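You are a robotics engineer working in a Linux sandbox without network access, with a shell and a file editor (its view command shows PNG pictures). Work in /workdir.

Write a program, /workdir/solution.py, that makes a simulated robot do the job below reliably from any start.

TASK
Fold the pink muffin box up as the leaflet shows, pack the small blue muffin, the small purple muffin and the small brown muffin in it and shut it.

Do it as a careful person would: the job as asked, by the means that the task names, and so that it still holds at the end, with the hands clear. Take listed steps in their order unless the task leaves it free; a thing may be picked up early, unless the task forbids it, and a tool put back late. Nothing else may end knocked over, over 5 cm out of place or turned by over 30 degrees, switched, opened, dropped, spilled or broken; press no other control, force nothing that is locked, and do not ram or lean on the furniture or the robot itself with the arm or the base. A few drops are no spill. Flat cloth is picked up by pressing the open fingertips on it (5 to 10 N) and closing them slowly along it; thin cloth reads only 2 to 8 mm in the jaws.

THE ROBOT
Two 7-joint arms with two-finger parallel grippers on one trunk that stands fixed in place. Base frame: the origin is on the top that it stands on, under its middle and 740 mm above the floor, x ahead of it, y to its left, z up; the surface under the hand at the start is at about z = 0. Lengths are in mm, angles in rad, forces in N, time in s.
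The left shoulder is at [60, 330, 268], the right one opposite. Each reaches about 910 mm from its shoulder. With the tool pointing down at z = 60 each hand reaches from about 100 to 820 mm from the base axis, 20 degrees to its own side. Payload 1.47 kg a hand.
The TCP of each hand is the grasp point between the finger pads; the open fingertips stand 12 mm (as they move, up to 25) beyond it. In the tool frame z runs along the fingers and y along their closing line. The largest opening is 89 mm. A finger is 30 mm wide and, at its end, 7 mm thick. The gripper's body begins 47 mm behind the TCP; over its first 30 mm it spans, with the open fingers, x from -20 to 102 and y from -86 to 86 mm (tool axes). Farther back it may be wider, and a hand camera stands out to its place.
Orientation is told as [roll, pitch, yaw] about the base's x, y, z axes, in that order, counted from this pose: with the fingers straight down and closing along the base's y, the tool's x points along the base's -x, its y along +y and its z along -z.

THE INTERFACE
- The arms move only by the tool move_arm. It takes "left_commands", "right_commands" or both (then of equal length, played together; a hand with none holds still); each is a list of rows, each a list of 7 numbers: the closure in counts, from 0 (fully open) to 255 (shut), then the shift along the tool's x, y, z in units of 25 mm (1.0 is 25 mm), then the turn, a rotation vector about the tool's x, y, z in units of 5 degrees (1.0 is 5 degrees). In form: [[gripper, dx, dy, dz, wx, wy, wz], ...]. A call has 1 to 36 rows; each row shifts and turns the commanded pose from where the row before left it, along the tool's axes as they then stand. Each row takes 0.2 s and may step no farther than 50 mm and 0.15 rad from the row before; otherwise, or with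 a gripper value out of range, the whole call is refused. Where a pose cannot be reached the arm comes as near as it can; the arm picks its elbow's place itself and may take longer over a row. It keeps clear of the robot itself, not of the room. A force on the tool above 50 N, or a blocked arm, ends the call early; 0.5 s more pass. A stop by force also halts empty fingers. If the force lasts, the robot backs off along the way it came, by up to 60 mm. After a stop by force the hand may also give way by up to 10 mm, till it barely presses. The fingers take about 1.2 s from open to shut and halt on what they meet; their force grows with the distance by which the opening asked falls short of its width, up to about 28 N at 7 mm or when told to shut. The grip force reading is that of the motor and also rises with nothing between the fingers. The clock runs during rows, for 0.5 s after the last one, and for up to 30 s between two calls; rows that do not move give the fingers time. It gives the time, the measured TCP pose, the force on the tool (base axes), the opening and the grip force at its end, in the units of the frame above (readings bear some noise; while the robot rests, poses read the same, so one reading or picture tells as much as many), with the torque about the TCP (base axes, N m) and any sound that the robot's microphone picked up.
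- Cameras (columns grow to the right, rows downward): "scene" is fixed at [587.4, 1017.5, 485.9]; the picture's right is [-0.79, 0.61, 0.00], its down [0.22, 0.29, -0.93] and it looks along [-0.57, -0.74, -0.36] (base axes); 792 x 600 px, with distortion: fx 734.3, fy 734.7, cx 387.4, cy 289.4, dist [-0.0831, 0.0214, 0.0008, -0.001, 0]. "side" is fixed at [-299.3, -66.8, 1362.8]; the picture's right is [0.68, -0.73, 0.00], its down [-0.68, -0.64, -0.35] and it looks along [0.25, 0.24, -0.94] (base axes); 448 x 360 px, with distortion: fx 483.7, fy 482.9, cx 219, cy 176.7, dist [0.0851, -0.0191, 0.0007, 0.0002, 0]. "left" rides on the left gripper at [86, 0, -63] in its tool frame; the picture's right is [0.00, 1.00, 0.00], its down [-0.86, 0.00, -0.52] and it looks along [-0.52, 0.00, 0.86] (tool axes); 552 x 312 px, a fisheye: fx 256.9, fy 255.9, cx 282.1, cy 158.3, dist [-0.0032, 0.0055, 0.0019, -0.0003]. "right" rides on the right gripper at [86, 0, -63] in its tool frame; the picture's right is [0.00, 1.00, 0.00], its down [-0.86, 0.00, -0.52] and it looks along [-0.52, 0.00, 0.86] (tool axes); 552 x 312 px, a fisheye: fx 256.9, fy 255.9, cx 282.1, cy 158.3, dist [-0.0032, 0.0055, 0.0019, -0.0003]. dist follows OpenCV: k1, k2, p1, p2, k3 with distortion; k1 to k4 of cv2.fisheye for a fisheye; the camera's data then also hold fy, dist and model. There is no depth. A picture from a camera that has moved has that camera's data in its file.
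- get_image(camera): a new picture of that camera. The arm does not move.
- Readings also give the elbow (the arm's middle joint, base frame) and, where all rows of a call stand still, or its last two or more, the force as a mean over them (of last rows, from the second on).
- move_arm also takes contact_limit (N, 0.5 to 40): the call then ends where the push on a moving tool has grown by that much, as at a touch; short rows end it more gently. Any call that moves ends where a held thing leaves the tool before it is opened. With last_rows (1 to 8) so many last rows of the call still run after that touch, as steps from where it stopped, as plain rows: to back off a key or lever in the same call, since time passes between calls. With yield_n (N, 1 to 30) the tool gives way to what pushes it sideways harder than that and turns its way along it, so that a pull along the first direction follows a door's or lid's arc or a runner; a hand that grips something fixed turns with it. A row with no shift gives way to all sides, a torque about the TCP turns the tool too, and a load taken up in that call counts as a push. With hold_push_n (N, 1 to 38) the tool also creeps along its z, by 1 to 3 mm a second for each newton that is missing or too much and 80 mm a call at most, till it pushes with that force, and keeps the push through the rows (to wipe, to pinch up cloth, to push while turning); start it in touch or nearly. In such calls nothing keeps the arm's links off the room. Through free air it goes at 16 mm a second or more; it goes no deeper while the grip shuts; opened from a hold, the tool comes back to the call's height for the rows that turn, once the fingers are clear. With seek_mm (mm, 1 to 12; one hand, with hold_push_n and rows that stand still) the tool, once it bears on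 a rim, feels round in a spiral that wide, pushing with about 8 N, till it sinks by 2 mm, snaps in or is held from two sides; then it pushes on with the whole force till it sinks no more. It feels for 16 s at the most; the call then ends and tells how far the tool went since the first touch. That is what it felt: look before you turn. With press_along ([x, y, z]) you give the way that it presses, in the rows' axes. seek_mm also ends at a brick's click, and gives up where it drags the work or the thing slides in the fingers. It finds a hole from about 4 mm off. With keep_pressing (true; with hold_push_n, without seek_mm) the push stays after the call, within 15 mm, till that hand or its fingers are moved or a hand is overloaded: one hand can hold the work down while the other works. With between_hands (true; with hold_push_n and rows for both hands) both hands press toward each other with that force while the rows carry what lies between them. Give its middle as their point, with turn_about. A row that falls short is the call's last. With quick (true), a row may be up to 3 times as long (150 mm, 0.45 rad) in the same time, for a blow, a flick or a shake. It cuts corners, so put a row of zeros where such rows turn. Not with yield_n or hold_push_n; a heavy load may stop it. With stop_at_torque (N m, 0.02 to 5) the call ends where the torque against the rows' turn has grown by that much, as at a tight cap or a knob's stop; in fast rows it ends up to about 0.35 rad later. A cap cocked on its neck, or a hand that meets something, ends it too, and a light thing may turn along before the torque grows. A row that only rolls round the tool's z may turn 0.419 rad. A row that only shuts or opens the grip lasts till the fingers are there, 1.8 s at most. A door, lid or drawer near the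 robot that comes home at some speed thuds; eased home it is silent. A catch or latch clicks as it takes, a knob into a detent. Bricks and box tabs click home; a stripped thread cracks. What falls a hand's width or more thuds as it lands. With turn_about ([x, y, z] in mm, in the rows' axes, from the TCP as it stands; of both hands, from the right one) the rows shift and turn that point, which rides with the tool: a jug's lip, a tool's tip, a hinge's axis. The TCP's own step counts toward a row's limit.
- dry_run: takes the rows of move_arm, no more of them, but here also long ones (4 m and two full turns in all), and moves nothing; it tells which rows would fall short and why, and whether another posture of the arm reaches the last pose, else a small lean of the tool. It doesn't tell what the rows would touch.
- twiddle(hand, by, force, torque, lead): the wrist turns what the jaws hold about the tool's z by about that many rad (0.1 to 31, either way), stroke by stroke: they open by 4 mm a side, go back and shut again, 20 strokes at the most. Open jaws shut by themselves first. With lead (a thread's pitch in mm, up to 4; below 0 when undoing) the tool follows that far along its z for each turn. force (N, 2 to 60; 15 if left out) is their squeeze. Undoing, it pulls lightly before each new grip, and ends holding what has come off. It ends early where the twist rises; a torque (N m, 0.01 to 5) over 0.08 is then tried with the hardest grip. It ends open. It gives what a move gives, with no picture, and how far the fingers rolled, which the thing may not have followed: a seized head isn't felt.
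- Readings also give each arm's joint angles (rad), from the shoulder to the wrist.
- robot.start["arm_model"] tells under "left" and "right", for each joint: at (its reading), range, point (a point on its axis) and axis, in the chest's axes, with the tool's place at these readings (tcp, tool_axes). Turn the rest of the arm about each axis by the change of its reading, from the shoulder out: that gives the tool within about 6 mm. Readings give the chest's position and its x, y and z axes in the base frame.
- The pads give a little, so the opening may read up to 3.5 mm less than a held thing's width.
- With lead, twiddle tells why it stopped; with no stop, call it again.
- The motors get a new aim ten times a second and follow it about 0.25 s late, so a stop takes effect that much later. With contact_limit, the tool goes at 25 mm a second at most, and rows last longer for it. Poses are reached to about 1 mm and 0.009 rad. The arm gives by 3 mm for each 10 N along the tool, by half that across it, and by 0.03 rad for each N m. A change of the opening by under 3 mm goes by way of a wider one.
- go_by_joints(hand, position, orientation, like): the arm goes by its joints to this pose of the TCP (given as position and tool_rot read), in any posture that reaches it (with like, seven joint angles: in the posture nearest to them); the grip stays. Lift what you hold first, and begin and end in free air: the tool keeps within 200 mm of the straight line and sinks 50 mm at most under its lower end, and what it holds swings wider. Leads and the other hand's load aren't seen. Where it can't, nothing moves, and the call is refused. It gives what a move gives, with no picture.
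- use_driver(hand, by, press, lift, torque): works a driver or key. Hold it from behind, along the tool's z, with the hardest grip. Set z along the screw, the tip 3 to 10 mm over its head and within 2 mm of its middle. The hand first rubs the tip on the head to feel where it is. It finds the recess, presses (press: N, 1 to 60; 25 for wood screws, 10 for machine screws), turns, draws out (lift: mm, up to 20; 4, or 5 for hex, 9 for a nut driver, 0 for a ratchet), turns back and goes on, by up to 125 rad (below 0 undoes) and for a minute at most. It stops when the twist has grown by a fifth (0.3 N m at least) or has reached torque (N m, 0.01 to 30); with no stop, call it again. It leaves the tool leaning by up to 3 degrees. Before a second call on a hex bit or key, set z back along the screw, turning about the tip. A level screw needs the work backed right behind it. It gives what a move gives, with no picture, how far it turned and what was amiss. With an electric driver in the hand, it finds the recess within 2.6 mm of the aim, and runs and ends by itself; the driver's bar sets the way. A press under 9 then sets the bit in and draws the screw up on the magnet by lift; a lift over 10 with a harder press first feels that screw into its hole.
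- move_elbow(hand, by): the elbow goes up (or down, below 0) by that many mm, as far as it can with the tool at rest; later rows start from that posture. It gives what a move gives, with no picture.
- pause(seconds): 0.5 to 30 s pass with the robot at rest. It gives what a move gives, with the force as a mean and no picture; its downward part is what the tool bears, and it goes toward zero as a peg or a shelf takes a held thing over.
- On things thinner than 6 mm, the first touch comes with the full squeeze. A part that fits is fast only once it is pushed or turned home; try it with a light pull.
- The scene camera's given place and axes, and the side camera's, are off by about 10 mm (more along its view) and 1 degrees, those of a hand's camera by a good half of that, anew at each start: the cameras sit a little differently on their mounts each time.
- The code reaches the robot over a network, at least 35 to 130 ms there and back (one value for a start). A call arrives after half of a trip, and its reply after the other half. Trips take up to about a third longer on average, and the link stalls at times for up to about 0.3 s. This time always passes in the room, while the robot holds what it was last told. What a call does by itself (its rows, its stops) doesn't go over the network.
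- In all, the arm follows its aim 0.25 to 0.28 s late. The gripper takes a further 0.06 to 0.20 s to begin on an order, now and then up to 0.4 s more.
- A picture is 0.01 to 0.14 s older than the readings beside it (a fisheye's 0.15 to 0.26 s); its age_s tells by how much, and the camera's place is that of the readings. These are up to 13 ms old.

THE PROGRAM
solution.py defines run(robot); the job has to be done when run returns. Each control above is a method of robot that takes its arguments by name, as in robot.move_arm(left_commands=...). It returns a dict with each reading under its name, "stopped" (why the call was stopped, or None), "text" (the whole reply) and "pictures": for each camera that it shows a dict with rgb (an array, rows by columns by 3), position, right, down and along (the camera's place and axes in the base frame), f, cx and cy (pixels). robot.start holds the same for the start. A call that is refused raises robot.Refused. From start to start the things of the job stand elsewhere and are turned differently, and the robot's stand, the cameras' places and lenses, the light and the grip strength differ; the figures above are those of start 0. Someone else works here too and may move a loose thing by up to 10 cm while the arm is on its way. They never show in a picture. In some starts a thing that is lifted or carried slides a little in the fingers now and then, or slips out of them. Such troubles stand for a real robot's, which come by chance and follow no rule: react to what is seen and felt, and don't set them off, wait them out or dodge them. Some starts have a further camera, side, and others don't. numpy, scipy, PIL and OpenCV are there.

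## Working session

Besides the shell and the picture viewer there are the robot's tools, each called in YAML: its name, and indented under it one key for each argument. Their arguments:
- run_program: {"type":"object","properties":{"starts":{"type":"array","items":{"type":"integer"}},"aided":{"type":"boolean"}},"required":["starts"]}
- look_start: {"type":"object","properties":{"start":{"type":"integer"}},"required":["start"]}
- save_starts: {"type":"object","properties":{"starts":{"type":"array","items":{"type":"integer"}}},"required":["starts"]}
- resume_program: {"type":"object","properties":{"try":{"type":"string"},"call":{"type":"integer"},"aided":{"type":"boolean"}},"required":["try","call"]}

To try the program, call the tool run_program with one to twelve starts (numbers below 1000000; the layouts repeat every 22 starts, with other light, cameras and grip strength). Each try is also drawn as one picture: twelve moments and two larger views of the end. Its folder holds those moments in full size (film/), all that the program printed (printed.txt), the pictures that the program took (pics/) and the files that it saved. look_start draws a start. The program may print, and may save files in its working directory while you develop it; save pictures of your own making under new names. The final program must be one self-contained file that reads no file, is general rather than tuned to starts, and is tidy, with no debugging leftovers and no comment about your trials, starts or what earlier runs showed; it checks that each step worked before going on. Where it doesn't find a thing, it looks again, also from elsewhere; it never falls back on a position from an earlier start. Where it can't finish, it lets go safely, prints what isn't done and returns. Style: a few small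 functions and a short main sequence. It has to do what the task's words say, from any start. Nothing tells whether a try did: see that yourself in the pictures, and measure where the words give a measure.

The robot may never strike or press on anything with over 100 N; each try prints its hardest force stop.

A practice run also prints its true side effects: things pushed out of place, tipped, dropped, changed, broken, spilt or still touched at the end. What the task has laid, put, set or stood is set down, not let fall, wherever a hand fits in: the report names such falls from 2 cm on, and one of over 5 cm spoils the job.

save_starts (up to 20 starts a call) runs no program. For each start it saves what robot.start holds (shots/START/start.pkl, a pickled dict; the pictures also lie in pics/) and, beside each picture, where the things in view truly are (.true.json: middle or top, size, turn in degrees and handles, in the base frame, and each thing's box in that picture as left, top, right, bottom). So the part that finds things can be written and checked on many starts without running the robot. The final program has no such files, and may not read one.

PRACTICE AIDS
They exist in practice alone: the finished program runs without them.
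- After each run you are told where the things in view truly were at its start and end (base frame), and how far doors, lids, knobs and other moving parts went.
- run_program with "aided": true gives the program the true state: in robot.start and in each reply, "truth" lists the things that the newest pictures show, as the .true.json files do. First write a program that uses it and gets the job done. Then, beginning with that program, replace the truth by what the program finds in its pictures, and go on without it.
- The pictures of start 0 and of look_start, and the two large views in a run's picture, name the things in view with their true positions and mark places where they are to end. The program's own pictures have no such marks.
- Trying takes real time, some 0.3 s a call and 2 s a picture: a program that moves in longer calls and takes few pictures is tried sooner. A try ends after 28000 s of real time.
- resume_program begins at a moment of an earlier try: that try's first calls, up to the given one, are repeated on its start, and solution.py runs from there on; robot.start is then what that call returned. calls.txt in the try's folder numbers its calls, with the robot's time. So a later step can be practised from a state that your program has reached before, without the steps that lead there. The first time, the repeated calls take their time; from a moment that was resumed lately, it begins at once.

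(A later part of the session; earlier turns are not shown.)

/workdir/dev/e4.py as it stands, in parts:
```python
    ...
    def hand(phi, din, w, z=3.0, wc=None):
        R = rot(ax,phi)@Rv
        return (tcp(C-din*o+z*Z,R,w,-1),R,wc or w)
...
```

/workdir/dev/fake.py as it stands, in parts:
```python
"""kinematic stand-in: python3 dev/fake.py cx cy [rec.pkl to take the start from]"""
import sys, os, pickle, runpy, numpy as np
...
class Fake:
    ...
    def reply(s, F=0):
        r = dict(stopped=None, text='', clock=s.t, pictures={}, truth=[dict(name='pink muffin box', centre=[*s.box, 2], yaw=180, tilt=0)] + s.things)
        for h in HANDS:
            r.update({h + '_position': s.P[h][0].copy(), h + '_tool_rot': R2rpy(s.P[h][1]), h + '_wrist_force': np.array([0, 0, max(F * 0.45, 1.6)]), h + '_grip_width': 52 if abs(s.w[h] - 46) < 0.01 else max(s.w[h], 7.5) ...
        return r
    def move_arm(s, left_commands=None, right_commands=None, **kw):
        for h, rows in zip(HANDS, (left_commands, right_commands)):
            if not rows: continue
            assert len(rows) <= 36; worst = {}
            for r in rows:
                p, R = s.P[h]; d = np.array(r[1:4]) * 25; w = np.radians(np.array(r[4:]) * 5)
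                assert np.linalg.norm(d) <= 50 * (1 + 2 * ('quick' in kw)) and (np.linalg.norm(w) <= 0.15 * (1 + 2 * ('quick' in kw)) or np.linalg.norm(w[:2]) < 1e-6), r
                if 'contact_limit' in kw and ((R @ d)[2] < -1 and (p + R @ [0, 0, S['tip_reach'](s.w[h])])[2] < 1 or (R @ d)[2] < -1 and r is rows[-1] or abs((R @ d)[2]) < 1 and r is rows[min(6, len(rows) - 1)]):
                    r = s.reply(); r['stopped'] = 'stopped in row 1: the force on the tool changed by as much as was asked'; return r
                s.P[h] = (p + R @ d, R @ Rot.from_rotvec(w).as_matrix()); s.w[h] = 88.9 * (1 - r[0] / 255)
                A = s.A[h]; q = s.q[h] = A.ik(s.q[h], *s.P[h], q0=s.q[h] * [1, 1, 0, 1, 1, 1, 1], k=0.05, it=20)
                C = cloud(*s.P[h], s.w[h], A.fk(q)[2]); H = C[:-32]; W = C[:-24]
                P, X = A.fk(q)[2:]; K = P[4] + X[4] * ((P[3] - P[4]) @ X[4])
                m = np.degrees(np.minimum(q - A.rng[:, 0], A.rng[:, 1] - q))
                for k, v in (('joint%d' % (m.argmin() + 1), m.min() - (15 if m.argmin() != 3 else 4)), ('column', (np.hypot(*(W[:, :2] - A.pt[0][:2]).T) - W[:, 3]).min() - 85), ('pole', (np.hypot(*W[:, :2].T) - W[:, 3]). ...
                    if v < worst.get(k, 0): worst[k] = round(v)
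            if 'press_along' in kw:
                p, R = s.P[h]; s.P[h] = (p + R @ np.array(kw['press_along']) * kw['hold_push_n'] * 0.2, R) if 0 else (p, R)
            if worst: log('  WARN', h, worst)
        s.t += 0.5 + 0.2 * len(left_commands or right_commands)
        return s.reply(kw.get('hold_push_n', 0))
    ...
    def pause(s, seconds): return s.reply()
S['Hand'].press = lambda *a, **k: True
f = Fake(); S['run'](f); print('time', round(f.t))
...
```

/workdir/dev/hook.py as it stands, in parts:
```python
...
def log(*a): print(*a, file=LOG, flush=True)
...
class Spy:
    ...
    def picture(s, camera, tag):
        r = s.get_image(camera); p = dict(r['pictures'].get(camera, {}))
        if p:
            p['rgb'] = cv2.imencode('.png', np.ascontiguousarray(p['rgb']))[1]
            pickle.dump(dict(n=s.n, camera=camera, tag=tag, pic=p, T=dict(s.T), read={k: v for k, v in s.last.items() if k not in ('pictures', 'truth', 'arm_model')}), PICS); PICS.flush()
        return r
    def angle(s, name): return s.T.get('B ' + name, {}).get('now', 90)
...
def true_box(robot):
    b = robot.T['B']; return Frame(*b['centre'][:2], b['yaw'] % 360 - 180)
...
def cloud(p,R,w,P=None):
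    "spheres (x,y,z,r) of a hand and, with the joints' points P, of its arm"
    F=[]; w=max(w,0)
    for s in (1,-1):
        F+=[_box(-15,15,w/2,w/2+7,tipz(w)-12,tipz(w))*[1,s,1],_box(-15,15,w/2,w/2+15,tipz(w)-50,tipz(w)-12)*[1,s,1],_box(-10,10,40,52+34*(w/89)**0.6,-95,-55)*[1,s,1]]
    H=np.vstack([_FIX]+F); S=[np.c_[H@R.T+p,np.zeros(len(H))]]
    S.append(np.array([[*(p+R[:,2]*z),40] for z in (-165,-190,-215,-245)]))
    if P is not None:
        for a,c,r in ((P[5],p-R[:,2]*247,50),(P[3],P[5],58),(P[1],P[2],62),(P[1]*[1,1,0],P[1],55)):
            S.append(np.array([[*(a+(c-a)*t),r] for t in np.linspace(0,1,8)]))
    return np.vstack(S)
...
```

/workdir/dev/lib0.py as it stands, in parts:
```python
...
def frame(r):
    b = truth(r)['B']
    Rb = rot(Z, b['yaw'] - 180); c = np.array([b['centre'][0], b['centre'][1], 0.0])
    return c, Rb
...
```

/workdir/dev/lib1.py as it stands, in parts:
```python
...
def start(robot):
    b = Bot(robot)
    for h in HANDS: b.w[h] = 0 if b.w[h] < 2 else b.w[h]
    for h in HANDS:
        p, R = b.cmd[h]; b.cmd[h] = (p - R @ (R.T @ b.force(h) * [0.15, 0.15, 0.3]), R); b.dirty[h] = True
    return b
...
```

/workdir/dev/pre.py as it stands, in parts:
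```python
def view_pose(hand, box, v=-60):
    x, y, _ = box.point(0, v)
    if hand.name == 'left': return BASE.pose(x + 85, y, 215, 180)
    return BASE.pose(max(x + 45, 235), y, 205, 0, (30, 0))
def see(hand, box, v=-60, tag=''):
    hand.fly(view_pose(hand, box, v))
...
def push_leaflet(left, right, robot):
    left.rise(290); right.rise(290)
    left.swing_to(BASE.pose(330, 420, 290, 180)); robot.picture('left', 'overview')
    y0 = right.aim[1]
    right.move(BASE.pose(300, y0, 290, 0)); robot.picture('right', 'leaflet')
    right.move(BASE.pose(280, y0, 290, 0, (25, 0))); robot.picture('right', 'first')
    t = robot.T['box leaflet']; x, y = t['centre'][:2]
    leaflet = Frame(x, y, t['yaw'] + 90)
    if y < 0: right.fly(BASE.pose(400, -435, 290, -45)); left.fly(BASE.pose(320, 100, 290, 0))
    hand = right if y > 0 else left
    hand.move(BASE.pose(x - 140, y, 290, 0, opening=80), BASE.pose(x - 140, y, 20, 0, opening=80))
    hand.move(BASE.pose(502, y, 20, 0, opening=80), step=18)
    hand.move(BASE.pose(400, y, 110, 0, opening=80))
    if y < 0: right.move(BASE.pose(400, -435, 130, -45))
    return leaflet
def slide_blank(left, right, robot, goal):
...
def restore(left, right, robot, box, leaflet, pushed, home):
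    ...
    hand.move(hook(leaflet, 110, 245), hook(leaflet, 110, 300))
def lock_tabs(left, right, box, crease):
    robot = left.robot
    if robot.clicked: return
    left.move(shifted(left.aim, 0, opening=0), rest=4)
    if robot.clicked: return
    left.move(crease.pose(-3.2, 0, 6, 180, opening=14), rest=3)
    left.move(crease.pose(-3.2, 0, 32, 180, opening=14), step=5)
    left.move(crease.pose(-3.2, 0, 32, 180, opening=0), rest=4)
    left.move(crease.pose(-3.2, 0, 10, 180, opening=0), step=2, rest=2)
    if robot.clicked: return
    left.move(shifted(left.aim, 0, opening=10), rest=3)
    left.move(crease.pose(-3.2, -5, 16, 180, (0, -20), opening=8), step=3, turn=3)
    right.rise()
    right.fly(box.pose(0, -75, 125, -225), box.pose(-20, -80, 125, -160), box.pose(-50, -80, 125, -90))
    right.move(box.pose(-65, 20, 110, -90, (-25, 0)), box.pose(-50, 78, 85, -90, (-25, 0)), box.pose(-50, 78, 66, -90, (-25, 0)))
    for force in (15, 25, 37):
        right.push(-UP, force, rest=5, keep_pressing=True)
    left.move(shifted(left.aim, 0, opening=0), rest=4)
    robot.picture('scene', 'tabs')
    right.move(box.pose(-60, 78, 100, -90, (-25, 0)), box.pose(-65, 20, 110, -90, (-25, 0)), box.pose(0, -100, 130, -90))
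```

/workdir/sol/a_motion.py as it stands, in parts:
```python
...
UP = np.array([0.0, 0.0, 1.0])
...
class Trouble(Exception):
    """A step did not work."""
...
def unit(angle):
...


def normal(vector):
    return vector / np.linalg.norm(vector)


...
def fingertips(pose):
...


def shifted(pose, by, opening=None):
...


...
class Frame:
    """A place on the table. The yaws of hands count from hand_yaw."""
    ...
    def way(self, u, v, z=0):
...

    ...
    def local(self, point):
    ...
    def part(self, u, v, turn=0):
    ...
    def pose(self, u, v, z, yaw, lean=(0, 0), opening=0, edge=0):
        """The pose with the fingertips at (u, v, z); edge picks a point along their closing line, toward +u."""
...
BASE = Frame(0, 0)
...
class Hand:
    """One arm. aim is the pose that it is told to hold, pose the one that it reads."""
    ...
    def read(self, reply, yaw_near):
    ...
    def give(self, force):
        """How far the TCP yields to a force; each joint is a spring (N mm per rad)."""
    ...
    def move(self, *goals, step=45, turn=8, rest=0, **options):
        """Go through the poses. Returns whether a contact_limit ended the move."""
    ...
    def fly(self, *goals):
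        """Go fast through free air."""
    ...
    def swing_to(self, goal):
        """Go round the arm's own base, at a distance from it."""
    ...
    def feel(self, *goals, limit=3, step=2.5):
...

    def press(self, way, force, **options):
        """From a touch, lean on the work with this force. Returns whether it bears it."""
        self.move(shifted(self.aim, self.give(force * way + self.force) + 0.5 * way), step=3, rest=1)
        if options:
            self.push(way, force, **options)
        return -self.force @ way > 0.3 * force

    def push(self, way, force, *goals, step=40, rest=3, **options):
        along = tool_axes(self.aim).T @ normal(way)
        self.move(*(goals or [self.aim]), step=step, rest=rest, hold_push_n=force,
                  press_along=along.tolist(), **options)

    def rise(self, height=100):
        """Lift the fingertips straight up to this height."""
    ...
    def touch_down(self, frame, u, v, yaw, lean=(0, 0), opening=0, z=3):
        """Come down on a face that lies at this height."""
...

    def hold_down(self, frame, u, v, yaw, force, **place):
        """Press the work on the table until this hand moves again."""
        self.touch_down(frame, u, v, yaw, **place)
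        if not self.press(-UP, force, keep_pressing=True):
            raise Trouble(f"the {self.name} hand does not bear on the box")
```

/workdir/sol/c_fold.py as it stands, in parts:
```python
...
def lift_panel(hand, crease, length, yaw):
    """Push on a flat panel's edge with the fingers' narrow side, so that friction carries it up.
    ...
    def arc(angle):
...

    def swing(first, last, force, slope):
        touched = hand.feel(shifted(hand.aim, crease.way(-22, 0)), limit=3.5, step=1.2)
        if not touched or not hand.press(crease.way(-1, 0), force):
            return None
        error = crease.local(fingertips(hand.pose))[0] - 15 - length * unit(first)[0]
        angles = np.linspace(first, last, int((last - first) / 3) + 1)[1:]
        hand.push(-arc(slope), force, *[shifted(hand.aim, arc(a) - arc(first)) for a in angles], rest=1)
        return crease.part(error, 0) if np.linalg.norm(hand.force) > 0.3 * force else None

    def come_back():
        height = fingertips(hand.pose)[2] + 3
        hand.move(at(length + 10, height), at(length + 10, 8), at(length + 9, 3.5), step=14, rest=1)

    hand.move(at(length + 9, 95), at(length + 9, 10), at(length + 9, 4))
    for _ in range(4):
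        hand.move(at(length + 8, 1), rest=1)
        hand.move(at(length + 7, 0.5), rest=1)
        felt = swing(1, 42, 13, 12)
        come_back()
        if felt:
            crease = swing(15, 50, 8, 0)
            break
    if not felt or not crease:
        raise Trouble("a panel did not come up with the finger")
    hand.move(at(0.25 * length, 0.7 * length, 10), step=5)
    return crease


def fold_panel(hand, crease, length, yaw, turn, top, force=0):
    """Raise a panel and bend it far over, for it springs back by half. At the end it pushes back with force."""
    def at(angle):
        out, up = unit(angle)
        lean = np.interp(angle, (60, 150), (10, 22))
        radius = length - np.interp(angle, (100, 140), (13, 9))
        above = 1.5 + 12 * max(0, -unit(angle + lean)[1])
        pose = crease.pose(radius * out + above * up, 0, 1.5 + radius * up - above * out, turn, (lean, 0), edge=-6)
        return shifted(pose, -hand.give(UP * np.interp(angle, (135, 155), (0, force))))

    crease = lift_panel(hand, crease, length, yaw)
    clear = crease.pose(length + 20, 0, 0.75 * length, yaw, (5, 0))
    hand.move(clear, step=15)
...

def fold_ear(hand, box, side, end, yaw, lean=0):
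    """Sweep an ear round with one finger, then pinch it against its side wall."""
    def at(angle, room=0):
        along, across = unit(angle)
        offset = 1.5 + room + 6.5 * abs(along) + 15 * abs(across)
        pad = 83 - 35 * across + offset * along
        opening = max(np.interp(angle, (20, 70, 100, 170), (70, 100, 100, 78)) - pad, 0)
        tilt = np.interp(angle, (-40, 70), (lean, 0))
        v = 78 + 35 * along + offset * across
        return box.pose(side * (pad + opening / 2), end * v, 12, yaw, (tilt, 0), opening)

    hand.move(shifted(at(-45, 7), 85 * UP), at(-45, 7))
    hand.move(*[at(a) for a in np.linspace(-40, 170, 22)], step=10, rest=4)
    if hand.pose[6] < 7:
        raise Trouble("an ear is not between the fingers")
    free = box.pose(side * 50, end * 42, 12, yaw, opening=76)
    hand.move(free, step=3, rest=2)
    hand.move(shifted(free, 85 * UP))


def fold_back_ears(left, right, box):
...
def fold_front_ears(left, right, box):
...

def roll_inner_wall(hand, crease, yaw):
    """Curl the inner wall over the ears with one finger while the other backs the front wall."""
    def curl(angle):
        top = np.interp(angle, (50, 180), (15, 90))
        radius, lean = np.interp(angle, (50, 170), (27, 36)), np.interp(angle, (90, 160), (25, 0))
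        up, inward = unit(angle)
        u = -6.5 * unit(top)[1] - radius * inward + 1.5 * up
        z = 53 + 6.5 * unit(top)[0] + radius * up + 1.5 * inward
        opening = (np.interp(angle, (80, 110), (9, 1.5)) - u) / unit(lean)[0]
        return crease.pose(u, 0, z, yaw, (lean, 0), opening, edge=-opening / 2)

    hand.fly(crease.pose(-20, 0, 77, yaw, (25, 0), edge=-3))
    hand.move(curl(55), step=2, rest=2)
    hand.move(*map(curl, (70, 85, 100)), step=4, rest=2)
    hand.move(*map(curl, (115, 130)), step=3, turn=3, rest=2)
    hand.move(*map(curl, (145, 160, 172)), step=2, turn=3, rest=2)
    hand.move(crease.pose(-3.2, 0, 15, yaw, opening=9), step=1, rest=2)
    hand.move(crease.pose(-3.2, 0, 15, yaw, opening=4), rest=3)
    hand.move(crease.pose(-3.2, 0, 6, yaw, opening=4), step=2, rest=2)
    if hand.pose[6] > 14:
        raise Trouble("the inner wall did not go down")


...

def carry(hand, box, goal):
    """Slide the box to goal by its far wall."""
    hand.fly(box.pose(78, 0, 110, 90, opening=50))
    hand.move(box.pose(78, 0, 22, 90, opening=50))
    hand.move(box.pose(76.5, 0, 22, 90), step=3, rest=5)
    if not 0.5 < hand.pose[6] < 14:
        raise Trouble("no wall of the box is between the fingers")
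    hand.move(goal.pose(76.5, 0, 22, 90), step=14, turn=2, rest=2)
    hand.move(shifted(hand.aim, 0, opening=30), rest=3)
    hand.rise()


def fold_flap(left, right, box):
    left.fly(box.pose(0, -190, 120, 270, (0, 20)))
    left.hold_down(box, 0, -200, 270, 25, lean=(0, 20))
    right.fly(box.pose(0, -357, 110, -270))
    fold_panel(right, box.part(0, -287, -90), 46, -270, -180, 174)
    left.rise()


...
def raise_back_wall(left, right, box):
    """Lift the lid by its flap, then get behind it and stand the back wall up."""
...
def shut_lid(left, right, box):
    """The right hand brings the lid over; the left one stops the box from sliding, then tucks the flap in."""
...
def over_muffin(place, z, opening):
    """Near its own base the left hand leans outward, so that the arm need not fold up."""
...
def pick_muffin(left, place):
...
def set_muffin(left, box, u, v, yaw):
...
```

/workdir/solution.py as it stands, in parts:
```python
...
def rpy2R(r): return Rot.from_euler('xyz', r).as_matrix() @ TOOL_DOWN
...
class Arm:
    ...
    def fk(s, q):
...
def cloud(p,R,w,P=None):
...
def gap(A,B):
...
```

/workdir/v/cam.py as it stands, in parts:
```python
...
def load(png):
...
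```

```bash
cd /workdir; grep -h GAP runs/048_*/log.txt | grep -v ' 0\. *\] \[.* 0\. *\]' | cut -c1-120 | head; grep -h "out of reach" runs/048_*/log.txt | cut -c60-330; cat > /tmp/g.py <<'E'
import runpy,pickle,numpy as np,os,sys
os.chdir('/tmp/fake'); S=runpy.run_path('/workdir/solution.py'); globals().update(S)
st=pickle.load(open('/workdir/shots/0/start.pkl','rb'))
for run in ('048_start0','048_start6','048_start1','048_start7','048_start9'):
    st=pickle.load(open('/workdir/shots/%s/start.pkl'%run.split('start')[1],'rb'))
    A={h:Arm(h,st['arm_model'][h]) for h in HANDS}
    f=open('/workdir/runs/%s/rec.pkl'%run,'rb'); best=None
    try:
        while 1:
            n,r=pickle.load(f)
            if 'left_position' not in r: continue
            P={h:A[h].fk(np.array(r[h+'_joint angles'])) for h in HANDS}
            C={h:cloud(np.array(r[h+'_position']),rpy2R(r[h+'_tool_rot']),r[h+'_grip_width'],P[h][2]) for h in HANDS}
            g=gap(C['left'],C['right'])
            if 'other arm' in r['text'] or (run[-1]=='9' and n<30 and g[0]<60): print(run,n,'%.0f'%g[0],g[1],g[2],'\n  L',P['left'][2].round().tolist(),'\n  R',P['right'][2].round().tolist(), np.array(r['left_joint angles']))
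    except EOFError: pass
E
python3 /tmp/g.py | head -40
```

```text
  GAP 3 [ 246.3 -253.5  486.4   50. ] [ 206.3 -356.   470.    58. ] row 12
  GAP 9 [ 226.1 -242.1  457.4   50. ] [ 205.5 -356.1  469.6   58. ] row 0
 reach, approached as far as the arm can: row 5 (row 5: the arm would meet the other arm; short by 4.0 mm and 0.017 rad)
 reach, approached as far as the arm can: row 6 (row 6: the arm would meet the other arm; short by 9.0 mm and 0.052 rad)
 reach, approached as far as the arm can: row 6 (row 6: the arm would meet the other arm; short by 21.0 mm and 0.105 rad)
f reach, approached as far as the arm can: row 2 (row 2: the arm would meet the other arm; short by 22.0 mm and 0.052 rad)
048_start0 14 74 [ 60.  330.  267.8  62. ] [130.8 213.9 257.7   0. ] 
  L [[60.0, 330.0, 268.0], [60.0, 330.0, 268.0], [-96.0, 234.0, 496.0], [-57.0, 248.0, 529.0], [263.0, 388.0, 561.0], [263.0, 388.0, 561.0], [331.0, 420.0, 464.0]] 
  R [[60.0, -330.0, 268.0], [60.0, -330.0, 268.0], [98.0, -278.0, 554.0], [115.0, -229.0, 542.0], [221.0, 78.0, 409.0], [221.0, 78.0, 409.0], [232.0, 147.0, 307.0]] [-0.6 -0.7  0.2  2.4  0.1  1.4 -0.4]
048_start6 14 68 [ 60.  330.  267.8  62. ] [112.3 211.  263.    0. ] 
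  L [[60.0, 330.0, 268.0], [60.0, 330.0, 268.0], [-98.0, 234.0, 496.0], [-59.0, 248.0, 528.0], [261.0, 388.0, 563.0], [261.0, 388.0, 563.0], [330.0, 420.0, 466.0]] 
  R [[60.0, -330.0, 268.0], [60.0, -330.0, 268.0], [93.0, -279.0, 555.0], [108.0, -230.0, 544.0], [196.0, 76.0, 395.0], [196.0, 76.0, 395.0], [209.0, 146.0, 295.0]] [-0.5 -0.7  0.2  2.4  0.1  1.4 -0.4]
048_start1 14 63 [ 60.  330.  267.8  62. ] [106.6 214.6 254.8   0. ] 
  L [[60.0, 330.0, 268.0], [60.0, 330.0, 268.0], [-97.0, 236.0, 497.0], [-59.0, 250.0, 529.0], [262.0, 390.0, 561.0], [262.0, 390.0, 561.0], [331.0, 421.0, 463.0]] 
  R [[60.0, -330.0, 268.0], [60.0, -330.0, 268.0], [104.0, -283.0, 554.0], [117.0, -234.0, 544.0], [189.0, 74.0, 390.0], [189.0, 74.0, 390.0], [199.0, 147.0, 291.0]] [-0.5 -0.7  0.1  2.4  0.1  1.4 -0.4]
048_start7 17 14 [ 217.5 -237.5  444.    50. ] [ 205.5 -356.1  469.6   58. ] 
  L [[60.0, 330.0, 268.0], [60.0, 330.0, 268.0], [65.0, 205.0, 533.0], [82.0, 160.0, 511.0], [191.0, -166.0, 443.0], [191.0, -166.0, 443.0], [217.0, -237.0, 346.0]] 
  R [[60.0, -330.0, 268.0], [60.0, -330.0, 268.0], [-9.0, -277.0, 548.0], [40.0, -292.0, 562.0], [330.0, -404.0, 400.0], [330.0, -404.0, 400.0], [400.0, -434.0, 303.0]] [ 1.5  0.4 -0.3  1.6  0.1  1.2  1.3]
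048_start9 14 44 [ 60.  330.  114.8  55. ] [ 86.7 234.7 115.9   0. ] 
  L [[60.0, 330.0, 268.0], [60.0, 330.0, 268.0], [-100.0, 234.0, 494.0], [-61.0, 248.0, 527.0], [260.0, 386.0, 562.0], [260.0, 386.0, 562.0], [329.0, 418.0, 465.0]] 
  R [[60.0, -330.0, 268.0], [60.0, -330.0, 268.0], [118.0, -220.0, 533.0], [127.0, -172.0, 511.0], [160.0, 82.0, 271.0], [160.0, 82.0, 271.0], [165.0, 157.0, 174.0]] [-0.5 -0.7  0.2  2.4  0.1  1.4 -0.4]
048_start9 15 44 [ 60.  330.  114.8  55. ] [ 88.2 235.1 113.5   0. ] 
  L [[60.0, 330.0, 268.0], [60.0, 330.0, 268.0], [-100.0, 234.0, 494.0], [-61.0, 248.0, 527.0], [260.0, 386.0, 562.0], [260.0, 386.0, 562.0], [329.0, 418.0, 465.0]] 
  R [[60.0, -330.0, 268.0], [60.0, -330.0, 268.0], [119.0, -218.0, 532.0], [128.0, -171.0, 510.0], [162.0, 81.0, 268.0], [162.0, 81.0, 268.0], [167.0, 157.0, 171.0]] [-0.5 -0.7  0.2  2.4  0.1  1.4 -0.4]
048_start9 16 44 [ 60.  330.  114.8  55. ] [ 87.9 234.8 113.2   0. ] 
  L [[60.0, 330.0, 268.0], [60.0, 330.0, 268.0], [-100.0, 234.0, 494.0], [-61.0, 248.0, 527.0], [260.0, 386.0, 562.0], [260.0, 386.0, 562.0], [329.0, 418.0, 465.0]] 
  R [[60.0, -330.0, 268.0], [60.0, -330.0, 268.0], [119.0, -218.0, 532.0], [128.0, -171.0, 511.0], [161.0, 81.0, 269.0], [161.0, 81.0, 269.0], [167.0, 157.0, 172.0]] [-0.5 -0.7  0.2  2.4  0.1  1.4 -0.4]
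```

```bash
cd /workdir; python3 - <<'E'
s=open('sol/a_motion.py').read()
a=s.index('    def press(self'); b=s.index('    def push(self')
s=s[:a]+'''    def press(self, way, force):
        """From a touch, lean on the work with this force. Returns whether it bears it."""
        self.move(shifted(self.aim, self.give(force * way + self.force) + 0.5 * way), step=3, rest=1)
        return -self.force @ way > 0.3 * force

'''+s[b:]
a=s.index('    def hold_down(')
s=s[:a]+'''    def hold_down(self, frame, u, v, yaw, force, brace=(0, 0), **place):
        """Press the work on the table until this hand moves again, braced against a push to come."""
        self.touch_down(frame, u, v, yaw, **place)
        self.press(-UP, force)
        self.push(-UP, force, shifted(self.aim, frame.way(*brace)), step=2, keep_pressing=True)
        if self.force[2] < 0.5 * force:
            raise Trouble(f"the {self.name} hand does not bear on the box")

'''
open('sol/a_motion.py','w').write(s)

s=open('sol/c_fold.py').read()
a=s.index('    def swing(first'); b=s.index('def fold_ear(')
s=s[:a]+'''    def swing(first, last, force, slope):
        touched = hand.feel(shifted(hand.aim, crease.way(-24, 0)), limit=3.5, step=1.2)
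        if not touched or not (hand.press(crease.way(-1, 0), force) or first > 1):
            return None
        error = crease.local(fingertips(hand.pose))[0] - 15 - length * unit(first)[0]
        angles = np.linspace(first, last, int((last - first) / 3) + 1)[1:]
        hand.push(-arc(slope), force, *[shifted(hand.aim, arc(a) - arc(first)) for a in angles], rest=1)
        return crease.part(error, 0) if np.linalg.norm(hand.force) > 2 else None

    def come_back():
        height = fingertips(hand.pose)[2] + 3
        hand.move(at(length + 10, height), at(length + 10, 8), at(length + 8, 3.5), step=14, rest=1)

    hand.move(at(length + 9, 95), at(length + 9, 10), at(length + 9, 4))
    for _ in range(4):
        hand.move(at(length + 8, 1), rest=1)
        hand.move(at(length + 7, 0.5), rest=1)
        felt = swing(1, 42, 11, 12)
        come_back()
        felt = felt and swing(17, 50, 7, 0)
        if felt:
            hand.move(shifted(at(0.25 * length, 0.7 * length, 10), felt.origin - crease.origin), step=5)
            return felt
    raise Trouble("a panel did not come up with the finger")


def fold_panel(hand, crease, length, yaw, turn, top):
    """Raise a panel and bend it far over, for it springs back by half."""
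    def at(angle):
        out, up = unit(angle)
        lean = np.interp(angle, (60, 150), (10, 22))
        radius = length - np.interp(angle, (100, 140), (13, 9))
        above = 1.5 + 12 * max(0, -unit(angle + lean)[1])
        return crease.pose(radius * out + above * up, 0, 1.5 + radius * up - above * out, turn, (lean, 0), edge=-6)

    crease = lift_panel(hand, crease, length, yaw)
    hand.move(crease.pose(length + 20, 0, 0.75 * length, yaw, (5, 0)), step=15)
    hand.fly(crease.pose(length + 16, 0, 0.5 * length, turn, (5, 0)))
    hand.move(crease.pose(length + 6, 0, 8, turn, (10, 0), edge=-6),
              *[at(a) for a in np.linspace(25, top, 18)], step=10, rest=2)
    if hand.force[2] < 1.5:
        raise Trouble("a panel is not under the finger")
    for _ in range(7):
        short = (at(top) - hand.pose)[:3]
        if short[2] > -1.5:
            break
        room = (42 - np.linalg.norm(hand.force)) / 4
        back = [shifted(hand.aim, -6 * normal(short))] if room < 1 else []
        hand.move(*back, shifted(hand.aim, normal(short) * min(np.linalg.norm(short), 4, room)), step=4, rest=1)
    hand.move(*[at(a) for a in np.arange(top - 12, 69, -14)], shifted(at(70), crease.way(22, 0)), step=16)
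    hand.move(crease.pose(length - 5, 0, 110, turn))
    return crease


def fold_beside(left, right, box, side, u, v, length, top):
    """Fold a panel at the box's far (1) or near (-1) side: the left hand holds, the right one folds."""
    yaw, lean = 90 * (1 - side), (-22 * side, 0)
    left.fly(box.pose(-15 * side, v + 27, 130, yaw, lean))
    left.hold_down(box, -7 * side, v + 27, yaw, 29, brace=(4 * side, 0), lean=lean)
    right.fly(box.pose(side * (u + length - 15), v - 75, 110, -90 + 45 * side),
              box.pose(side * (u + length + 24), v - 25, 100, -yaw))
    fold_panel(right, box.part(side * u, v - 25, yaw), length, -yaw, -90, top)
    left.rise()
    left.fly(shifted(left.aim, box.way(0, 130, 60)))


'''+s[b:]
s=s.replace("""    hand.move(shifted(at(-45, 7), 85 * UP), at(-45, 7))
    hand.move(*[at(a) for a in np.linspace(-40, 170, 22)], step=10, rest=4)""","""    hand.move(shifted(at(-55, 7), 85 * UP), at(-55, 7))
    hand.move(*[at(a) for a in np.linspace(-50, 170, 23)], step=10, rest=4)""")
a=s.index('def roll_inner_wall('); b=s.index('def carry(')
s=s[:a]+'''def pull_front_wall_up(hand, crease):
    """Take the inner wall, which stands up from the flat front wall, and lift the front wall by it."""
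    def at(angle, opening=0, depth=26):
        lean = min(angle, 25)
        u, z = 58 * unit(angle) + depth * unit(90 + lean)
        return crease.pose(u, 0, z + 1.5, 180, (-lean, 0), opening)

    hand.move(at(0, 44, 90), at(0, 44))
    hand.move(at(0), rest=4)
    if not 0.5 < hand.pose[6] < 8:
        raise Trouble("the inner wall is not between the fingers")
    hand.move(*map(at, range(5, 71, 5)), rest=1)
    hand.move(at(70, 40), rest=2)
    hand.move(shifted(at(70, 70), crease.way(30, 0, 35)))


def roll_inner_wall(hand, crease):
    """Stand the front wall up with one finger and curl the inner wall over the ears with the other."""
    def jaw(u, z, opening, lean):
        return crease.pose(u, 0, z, 180, (lean, 0), opening, edge=opening / 2)

    def curl(angle, lean):
        inward, down = unit(angle)
        opening = (2.5 + 35 * inward + 1.5 * down) / unit(lean)[0]
        return jaw(2.5, 59.5 - 35 * down + 1.5 * inward - opening * unit(lean)[1], opening, lean)

    hand.move(jaw(72, 100, 76, 30), jaw(72, 18, 76, 30))
    hand.move(*[jaw(3 + 44 * unit(a)[0], 44 * unit(a)[1] - 1, 72, np.interp(a, (35, 90), (30, 45)))
                for a in range(30, 91, 6)], rest=1)
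    hand.move(curl(-25, 45), step=4, rest=2)
    hand.move(curl(0, 33), curl(20, 22), curl(40, 10), step=4, turn=3, rest=2)
    hand.move(curl(55, 3), curl(70, 0), curl(82, 0), step=2, turn=3, rest=2)
    hand.move(shifted(jaw(1.5, 20, 9, 0), 0, opening=0), rest=4)
    if hand.pose[6] > 14:
        raise Trouble("the inner wall did not go down")


def lock_tabs(left, right, crease):
    """The left hand keeps the double wall loosely shut while the right one presses its top flat."""
    box = crease.part(-81.5, 0, -90)
    u = -crease.local(left.pose[:3])[1]
    left.move(shifted(left.aim, 0, opening=16), rest=2)
    left.move(box.pose(u, 75.5, 16, 180, (20, 0), opening=15), step=3, turn=4)
    right.rise()
    right.fly(box.pose(-20, -75, 125, -225), box.pose(-40, -80, 125, -160), box.pose(-70, -80, 125, -90))
    right.move(box.pose(-85, 20, 110, -90, (-25, 0)))
    right.touch_down(box, u - 65, 78, -90, (-25, 0), z=56)
    for force in (15, 25, 37):
        right.push(-UP, force, rest=5, keep_pressing=True)
    left.move(box.pose(u, 78.3, 16, 180, (20, 0)), rest=4)
    left.robot.picture('scene', 'tabs')
    right.move(box.pose(u - 75, 78, 100, -90, (-25, 0)), box.pose(-85, 20, 110, -90, (-25, 0)),
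               box.pose(0, -100, 130, -90))
    left.move(shifted(left.aim, 0, opening=30), rest=3)
    left.move(box.pose(u + 25, 78, 100, 180, (20, 0), 30))


def fold_front(left, right, box):
    left.fly(box.pose(0, 211, 110, 90))
    right.fly(box.pose(10, -65, 110, -270, (0, -18)))
    right.hold_down(box, 0, -58, -270, 29, brace=(0, 4), lean=(0, -18))
    crease = fold_panel(left, box.part(0, 139, 90), 50.5, 90, 180, 170).part(-57.5, 0)
    if VARIANT['pull']:
        pull_front_wall_up(left, crease)
    else:
        left.fly(crease.pose(83, 0, 100, 90))
        lift_panel(left, crease, 60, 90)
        left.move(crease.pose(80, 0, 60, 90), crease.pose(80, 0, 110, 90))
        left.fly(crease.pose(60, 0, 110, 180))
    roll_inner_wall(left, crease.part(0, -15))
    lock_tabs(left, right, crease)


'''+s[b:]
s=s.replace("left.hold_down(box, 0, -200, 270, 25, lean=(0, 20))","left.hold_down(box, 0, -200, 270, 29, brace=(0, -4), lean=(0, 20))")
open('sol/c_fold.py','w').write(s)

s=open('dev/pre.py').read()
s=s[:s.index('def lock_tabs')]
s=s.replace("""    left.swing_to(BASE.pose(330, 420, 290, 180)); robot.picture('left', 'overview')
""","""    if left.aim[1] > 500: left.swing_to(BASE.pose(100, 720, 290, 90))
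""")
s=s.replace("right.fly(BASE.pose(400, -435, 290, -45)); left.fly(BASE.pose(320, 100, 290, 0))","right.fly(BASE.pose(400, -540, 290, -45)); left.swing_to(BASE.pose(320, 100, 290, 0))").replace("    if y < 0: right.move(BASE.pose(400, -435, 130, -45))\n","")
open('dev/pre.py','w').write(s)

s=open('dev/hook.py').read()
s=s.replace("        for a,c,r in (","        side=normal(np.cross(UP,P[3]-P[1]) if abs(P[3]-P[1])[:2].max()>40 else np.cross(UP,P[5]-P[1]))*75\n        for a,c,r in ((P[1]-side,P[1]+side,48),")
open('dev/hook.py','w').write(s)
s=open('dev/fake.py').read()
s=s.replace("H = C[:-32]; W = C[:-24]","W = np.vstack([C[:-40], C[-32:-24]])").replace("S['Hand'].press = lambda *a, **k: True","S['Hand'].press = lambda *a, **k: True").replace("max(F * 0.45, 1.6)","max(F * 0.6, 1.6)")
open('dev/fake.py','w').write(s)
E
cat > dev/f1.py <<'E'
VARIANT = dict(pull=True, lid_only=False)
def main(robot):
    left, right = Hand(robot, 'left'), Hand(robot, 'right')
    A = robot.T['box leaflet']['centre'][1] > 0
    key = int(robot.T['B']['centre'][0])
    VARIANT.update({194: {}, 152: dict(pull=False), 126: dict(lid_only=True), 74: dict(pull=False), 170: dict(lid_only=True)}.get(key, {})); log(VARIANT)
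    work = Frame(335, -10 if A else -135)
    second, third = (Frame(335, 228), Frame(335, 228)) if A else (Frame(335, 0), Frame(400, 0)); home = true_box(robot).origin[1]
    def park():
        right.fly(BASE.pose(400, work.origin[1] - (238 if A else 300), 120, np.clip(right.aim[3], -200, -45)))
    def look(v, tag):
        if right.aim[0] < 330: right.fly(BASE.pose(340, right.aim[1] - 50, 120, right.aim[3]))
        park(); return see(left, true_box(robot), v, tag)
    def stage(v, tag, job, tries=2):
        for k in range(tries):
            box = look(v, tag)
            try: job(box); return True
            except Trouble as e:
                log('TROUBLE', tag, e); robot.picture('scene', 'trouble')
                for h in (right, left):
                    h.move(shifted(h.aim, 0, opening=min(h.pose[6] + 20, 80) if h.pose[6] > 1.5 else 0), rest=2); h.rise(130)
                left.fly(shifted(left.aim, [0, 130, 40]))
    def moved(box, goal):
        carry(left, box, goal)
        if os.environ.get('FAKE'): robot.r.box = list(goal.origin[:2])
    leaflet = push_leaflet(left, right, robot)
    pushed = Frame(604, leaflet.origin[1])
    if os.environ.get('FAKE'): robot.r.box = list(work.origin[:2])
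    box = slide_blank(left, right, robot, work)
    if A: right.fly(BASE.pose(400, -150, 130, -20)); park(); left.swing_to(BASE.pose(420, 100, 215, 180))
    else: park()
    left.fly(box.pose(0, 130, 215, 270)); robot.picture('left', 'cal')
    left.fly(box.pose(-10, -90, 215, 90)); robot.picture('left', 'cal')
    stage(-60, 'flat', lambda b: fold_beside(left, right, b, 1, 76.5, 20, 51, 164))
    stage(-40, 'far side', lambda b: moved(b, work))
    stage(-40, 'carried', lambda b: fold_beside(left, right, b, -1, 76.5, 20, 51, 164))
    if not VARIANT['lid_only']:
        stage(-20, 'near side', lambda b: (fold_back_ears(left, right, b), fold_front_ears(left, right, b)), 1)
        stage(0, 'ears', lambda b: fold_front(left, right, b), 1)
        robot.picture('scene', 'front')
        if robot.angle('front wall') < 80: look(0, 'unlocked'); raise Trouble('NOT LOCKED')
    stage(0, 'front', lambda b: moved(b, second))
    stage(-120, 'carried', lambda b: fold_beside(left, right, b, 1, 72, -190, 43.5, 174))
    if not A: stage(-120, 'far wing', lambda b: moved(b, third))
    stage(-120, 'far wing', lambda b: fold_beside(left, right, b, -1, 72, -185, 43.5, 174))
    stage(-120, 'near wing', lambda b: fold_flap(left, right, b))
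    stage(-120, 'flap', lambda b: raise_back_wall(left, right, b))
    look(40, 'back wall')
    muffins = sorted((np.array(t['centre']) for n, t in robot.T.items() if n.startswith('small')), key=lambda p: np.hypot(p[0] - 60, p[1] - 330))
    left.swing_to(BASE.pose(400, np.mean(muffins, 0)[1], 215, 180)); robot.picture('left', 'muffins')
    for place, spot in zip(muffins, ((32, 22, 180), (-32, 22, 180), (0, -33, 90))):
        try:
            left.swing_to(over_muffin(place, 120, 82)); robot.picture('left', 'muffin')
            place = min((np.array(t['centre']) for n, t in robot.T.items() if n.startswith('small')), key=lambda p: np.linalg.norm(p - place))
            pick_muffin(left, place)
            set_muffin(left, true_box(robot), *spot)
        except Trouble as e:
            log('TROUBLE', e); robot.picture('scene', 'trouble'); left.move(shifted(left.aim, 0, opening=80), rest=3); left.rise(130)
    stage(40, 'packed', lambda b: shut_lid(left, right, b), 1)
    robot.picture('scene', 'shut')
    box = look(0, 'shut')
    restore(left, right, robot, box, leaflet, pushed, home)
    robot.picture('scene', 'end')
E
cat > dev/chk <<'E'
#!/bin/bash
cd /workdir; for s in "$@"; do echo "== $s"; python3 dev/fake.py $s 2>&1 | grep -v -E "GAP (1[7-9]|20)|joint4': (0|-1|-2|-3|-4)\}|joint7': -[0-8]\}|wall': (0|-1)\}"| cut -c1-170 | tail -30; done
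E
chmod +x dev/chk; dev/mk f1; dev/chk 0 6 1 3 12 7
```

```text
== 0
time 518
  WARN left {'joint7': -13} >> #3 swing_to L[100. 720. 289.5] w8 |
  GAP 14 [ 376.7 -199.8  306.6    0. ] [ 400.  -248.   309.6   40. ] row 0 >> #21 see L[420. -70. 214.5] w8 |
  GAP 16 [ 423.6 -126.1  245.3    0. ] [ 414.  -138.   248.6    0. ] row 0 >> #54 see L[420. -50. 214.5] w8 |
  WARN right {'wall': -4} >> #145 lock_tabs R[265.3 -87.4 124.9] w8 |
  WARN right {'wall': -7} >> #158 park R[ 400.3 -247.5 120.2] w8 |
  GAP 15 [323.3  14.   94.3   0. ] [338.5  13.   92.1   0. ] row 19 >> #178 swing R[465.3 13. 0. ] w8 row 1: TO
  GAP 15 [346.7  19.   94.3   0. ] [331.5  18.   92.1   0. ] row 19 >> #202 swing R[204.7 18. 0. ] w8 row 1: TO
  GAP 16 [346.7  33.5  94.3   0. ] [331.1  33.4  96.7   0. ] row 19 >> #205 swing R[204.3 19.4 4.6] w8 row 1: T
  GAP 16 [335.  288.3 161.8   0. ] [335.  272.8 163.    0. ] row 2 >> #300 sweep_lid R[335. 249. 78.] w8 |
== 6
time 523
  WARN left {'joint7': -13} >> #3 swing_to L[100. 720. 289.5] w8 |
  GAP 14 [ 376.7 -199.8  306.6    0. ] [ 400.  -248.   309.6   40. ] row 0 >> #21 see L[420. -70. 214.5] w8 |
  GAP 16 [ 423.6 -126.1  245.3    0. ] [ 414.  -138.   248.6    0. ] row 0 >> #54 see L[420. -50. 214.5] w8 |
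  WARN right {'wall': -4} >> #152 lock_tabs R[265.3 -87.4 124.9] w8 |
  WARN right {'wall': -7} >> #165 park R[ 400.3 -247.5 120.2] w8 |
  GAP 15 [323.3  14.   94.3   0. ] [338.5  13.   92.1   0. ] row 19 >> #185 swing R[465.3 13. 0. ] w8 row 1: TO
  GAP 15 [346.7  19.   94.3   0. ] [331.5  18.   92.1   0. ] row 19 >> #209 swing R[204.7 18. 0. ] w8 row 1: TO
  GAP 16 [346.7  33.5  94.3   0. ] [331.1  33.4  96.7   0. ] row 19 >> #212 swing R[204.3 19.4 4.6] w8 row 1: T
  GAP 16 [335.  288.3 161.8   0. ] [335.  272.8 163.    0. ] row 2 >> #307 sweep_lid R[335. 249. 78.] w8 |
== 1
time 374
  WARN left {'joint7': -13} >> #3 swing_to L[100. 720. 289.5] w8 |
  GAP 14 [ 376.7 -199.8  306.6    0. ] [ 400.  -248.   309.6   40. ] row 0 >> #21 see L[420. -70. 214.5] w8 |
  GAP 16 [ 423.6 -126.1  245.3    0. ] [ 414.  -138.   248.6    0. ] row 0 >> #54 see L[420. -50. 214.5] w8 |
  GAP 15 [323.3  14.   94.3   0. ] [338.5  13.   92.1   0. ] row 19 >> #98 swing R[465.3 13. 0. ] w8 row 1: TOU
  GAP 15 [346.7  19.   94.3   0. ] [331.5  18.   92.1   0. ] row 19 >> #122 swing R[204.7 18. 0. ] w8 row 1: TO
  GAP 16 [346.7  33.5  94.3   0. ] [331.1  33.4  96.7   0. ] row 19 >> #125 swing R[204.3 19.4 4.6] w8 row 1: T
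  GAP 16 [335.  288.3 161.8   0. ] [335.  272.8 163.    0. ] row 2 >> #220 sweep_lid R[335. 249. 78.] w8 |
== 3
time 526
  GAP -10 [ 133.  -260.   286.6    0. ] [ 100.4 -266.8  267.8   48. ] row 12 >> #12 see L[ 159. -209. 214.5] w8 | B(335,
  GAP 6 [ 133.  -260.   286.6    0. ] [  82.9 -258.6  267.8   48. ] row 3 >> #14 park R[ 400. -435. 119.5] w8 |
  GAP 15 [ 323.3 -214.    94.3    0. ] [ 338.5 -215.    92.1    0. ] row 19 >> #184 swing R[ 465.3 -215. 0. ] w8 row 1:
  GAP 15 [ 411.7 -209.    94.3    0. ] [ 396.5 -210.    92.1    0. ] row 19 >> #217 swing R[ 269.7 -210. 0. ] w8 row 1:
  GAP 15 [ 411.7 -209.    94.3    0. ] [ 396.8 -209.3   96.3    0. ] row 19 >> #220 swing R[ 270. -209.3 4.2] w8 row 1:
  WARN right {'joint4': -5, 'column': -4} >> #225 fold_panel R[ 355. -210. 7.2] w8 |
  GAP 16 [400.   60.3 161.8   0. ] [400.   44.8 163.    0. ] row 2 >> #315 sweep_lid R[400. 21. 78.] w8 |
  WARN right {'joint7': 0} >> #335 restore R[ 706. -176. 243.] w70 |
== 12
time 372
  WARN right {'joint7': 0} >> #14 park R[ 400. -435. 119.5] w8 |
  GAP 15 [ 323.3 -214.    94.3    0. ] [ 338.5 -215.    92.1    0. ] row 19 >> #97 swing R[ 465.3 -215. 0. ] w8 row 1: 
  GAP 15 [ 411.7 -209.    94.3    0. ] [ 396.5 -210.    92.1    0. ] row 19 >> #130 swing R[ 269.7 -210. 0. ] w8 row 1:
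  GAP 15 [ 411.7 -209.    94.3    0. ] [ 396.8 -209.3   96.3    0. ] row 19 >> #133 swing R[ 270. -209.3 4.2] w8 row 1:
  WARN right {'joint4': -5, 'column': -4} >> #138 fold_panel R[ 355. -210. 7.2] w8 |
  GAP 16 [400.   60.3 161.8   0. ] [400.   44.8 163.    0. ] row 2 >> #228 sweep_lid R[400. 21. 78.] w8 |
== 7
time 513
  GAP 13 [ 335.  -157.5  325.7   50. ] [ 266.6 -241.5  270.7   58. ] row 14 >> #132 pull_front_wall_up L[335. -42.5 79.
  GAP 13 [ 335.  -157.4  325.3   50. ] [ 266.6 -241.5  270.7   58. ] row 0 >> #133 pull_front_wall_up L[335. -42.8 79.
  GAP 15 [ 323.3 -214.    94.3    0. ] [ 338.5 -215.    92.1    0. ] row 19 >> #177 swing R[ 465.3 -215. 0. ] w8 row 1:
  GAP 15 [ 411.7 -209.    94.3    0. ] [ 396.5 -210.    92.1    0. ] row 19 >> #210 swing R[ 269.7 -210. 0. ] w8 row 1:
  GAP 15 [ 411.7 -209.    94.3    0. ] [ 396.8 -209.3   96.3    0. ] row 19 >> #213 swing R[ 270. -209.3 4.2] w8 row 1:
  WARN right {'joint4': -5, 'column': -4} >> #218 fold_panel R[ 355. -210. 7.2] w8 |
  GAP 16 [400.   60.3 161.8   0. ] [400.   44.8 163.    0. ] row 2 >> #308 sweep_lid R[400. 21. 78.] w8 |
```

```bash
cd /workdir; python3 - <<'E'
s=open('dev/pre.py').read()
s=s.replace("BASE.pose(100, 720, 290, 90)","BASE.pose(100, 720, 290, 270)").replace("BASE.pose(x + 85, y, 215, 180)","BASE.pose(max(x + 85, 235), y, 215, 180)")
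open('dev/pre.py','w').write(s)
s=open('dev/f1.py').read()
s=s.replace("box.pose(-10, -90, 215, 90)","box.pose(-10, -45, 215, 90)").replace("BASE.pose(400, work.origin[1] - (238 if A else 300), 120,","BASE.pose(430, work.origin[1] - (242 if A else 300), 105,")
open('dev/f1.py','w').write(s)
s=open('sol/c_fold.py').read()
s=s.replace("lean = min(angle, 25)","lean = min(angle, 20)").replace("(0, -18))\n    right.hold_down(box, 0, -58, -270, 29, brace=(0, 4), lean=(0, -18))","(0, -22))\n    right.hold_down(box, 0, -58, -270, 29, brace=(0, 4), lean=(0, -22))")
s=s.replace("box.pose(-20, -75, 125, -225), box.pose(-40, -80, 125, -160), box.pose(-70, -80, 125, -90)","box.pose(-20, -70, 125, -225), box.pose(-40, -70, 125, -160), box.pose(-70, -70, 125, -90)")
open('sol/c_fold.py','w').write(s)
E
dev/mk f1; dev/chk 0 9 3 7 5 | grep -v "GAP 1[56].*swing"
```

```text
== 0
time 514
  GAP 16 [ 429.2 -126.6  217.8    0. ] [ 430.  -142.   221.2    0. ] row 4 >> #47 carry L[413.1 -10.1 110.1] w50 |
  GAP 16 [ 427.9 -126.6  223.4    0. ] [ 430.  -142.   221.2    0. ] row 0 >> #54 see L[420. -50. 214.5] w8 |
  GAP 16 [335.  288.3 161.8   0. ] [335.  272.8 163.    0. ] row 2 >> #300 sweep_lid R[335. 249. 78.] w8 |
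== 9
time 514
  GAP 16 [ 429.2 -126.6  217.8    0. ] [ 430.  -142.   221.2    0. ] row 4 >> #47 carry L[413.1 -10.1 110.1] w50 |
  GAP 16 [ 427.9 -126.6  223.4    0. ] [ 430.  -142.   221.2    0. ] row 0 >> #54 see L[420. -50. 214.5] w8 |
  GAP 16 [335.  288.3 161.8   0. ] [335.  272.8 163.    0. ] row 2 >> #300 sweep_lid R[335. 249. 78.] w8 |
== 3
time 526
  WARN right {'joint4': -5, 'column': -4} >> #225 fold_panel R[ 355. -210. 7.2] w8 |
  GAP 16 [400.   60.3 161.8   0. ] [400.   44.8 163.    0. ] row 2 >> #315 sweep_lid R[400. 21. 78.] w8 |
  WARN right {'joint7': 0} >> #335 restore R[ 706. -176. 243.] w70 |
== 7
time 513
  WARN right {'joint4': -5, 'column': -4} >> #218 fold_panel R[ 355. -210. 7.2] w8 |
  GAP 16 [400.   60.3 161.8   0. ] [400.   44.8 163.    0. ] row 2 >> #308 sweep_lid R[400. 21. 78.] w8 |
== 5
time 514
  WARN right {'joint4': -5, 'column': -4} >> #218 fold_panel R[ 355. -210. 7.2] w8 |
  WARN left {'pole': -18} >> #269 swing_to L[ 69. 122. 120.1] w82 |
  WARN left {'joint4': -3, 'pole': -9} >> #272 pick_muffin L[ 69.1 122. 16.9] w52 
  WARN left {'joint4': -2, 'pole': -9} >> #273 pick_muffin L[ 69.1 122. 101.9] w52
  GAP 16 [400.   60.3 161.8   0. ] [400.   44.8 163.    0. ] row 2 >> #308 sweep_lid R[400. 21. 78.] w8 |
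```

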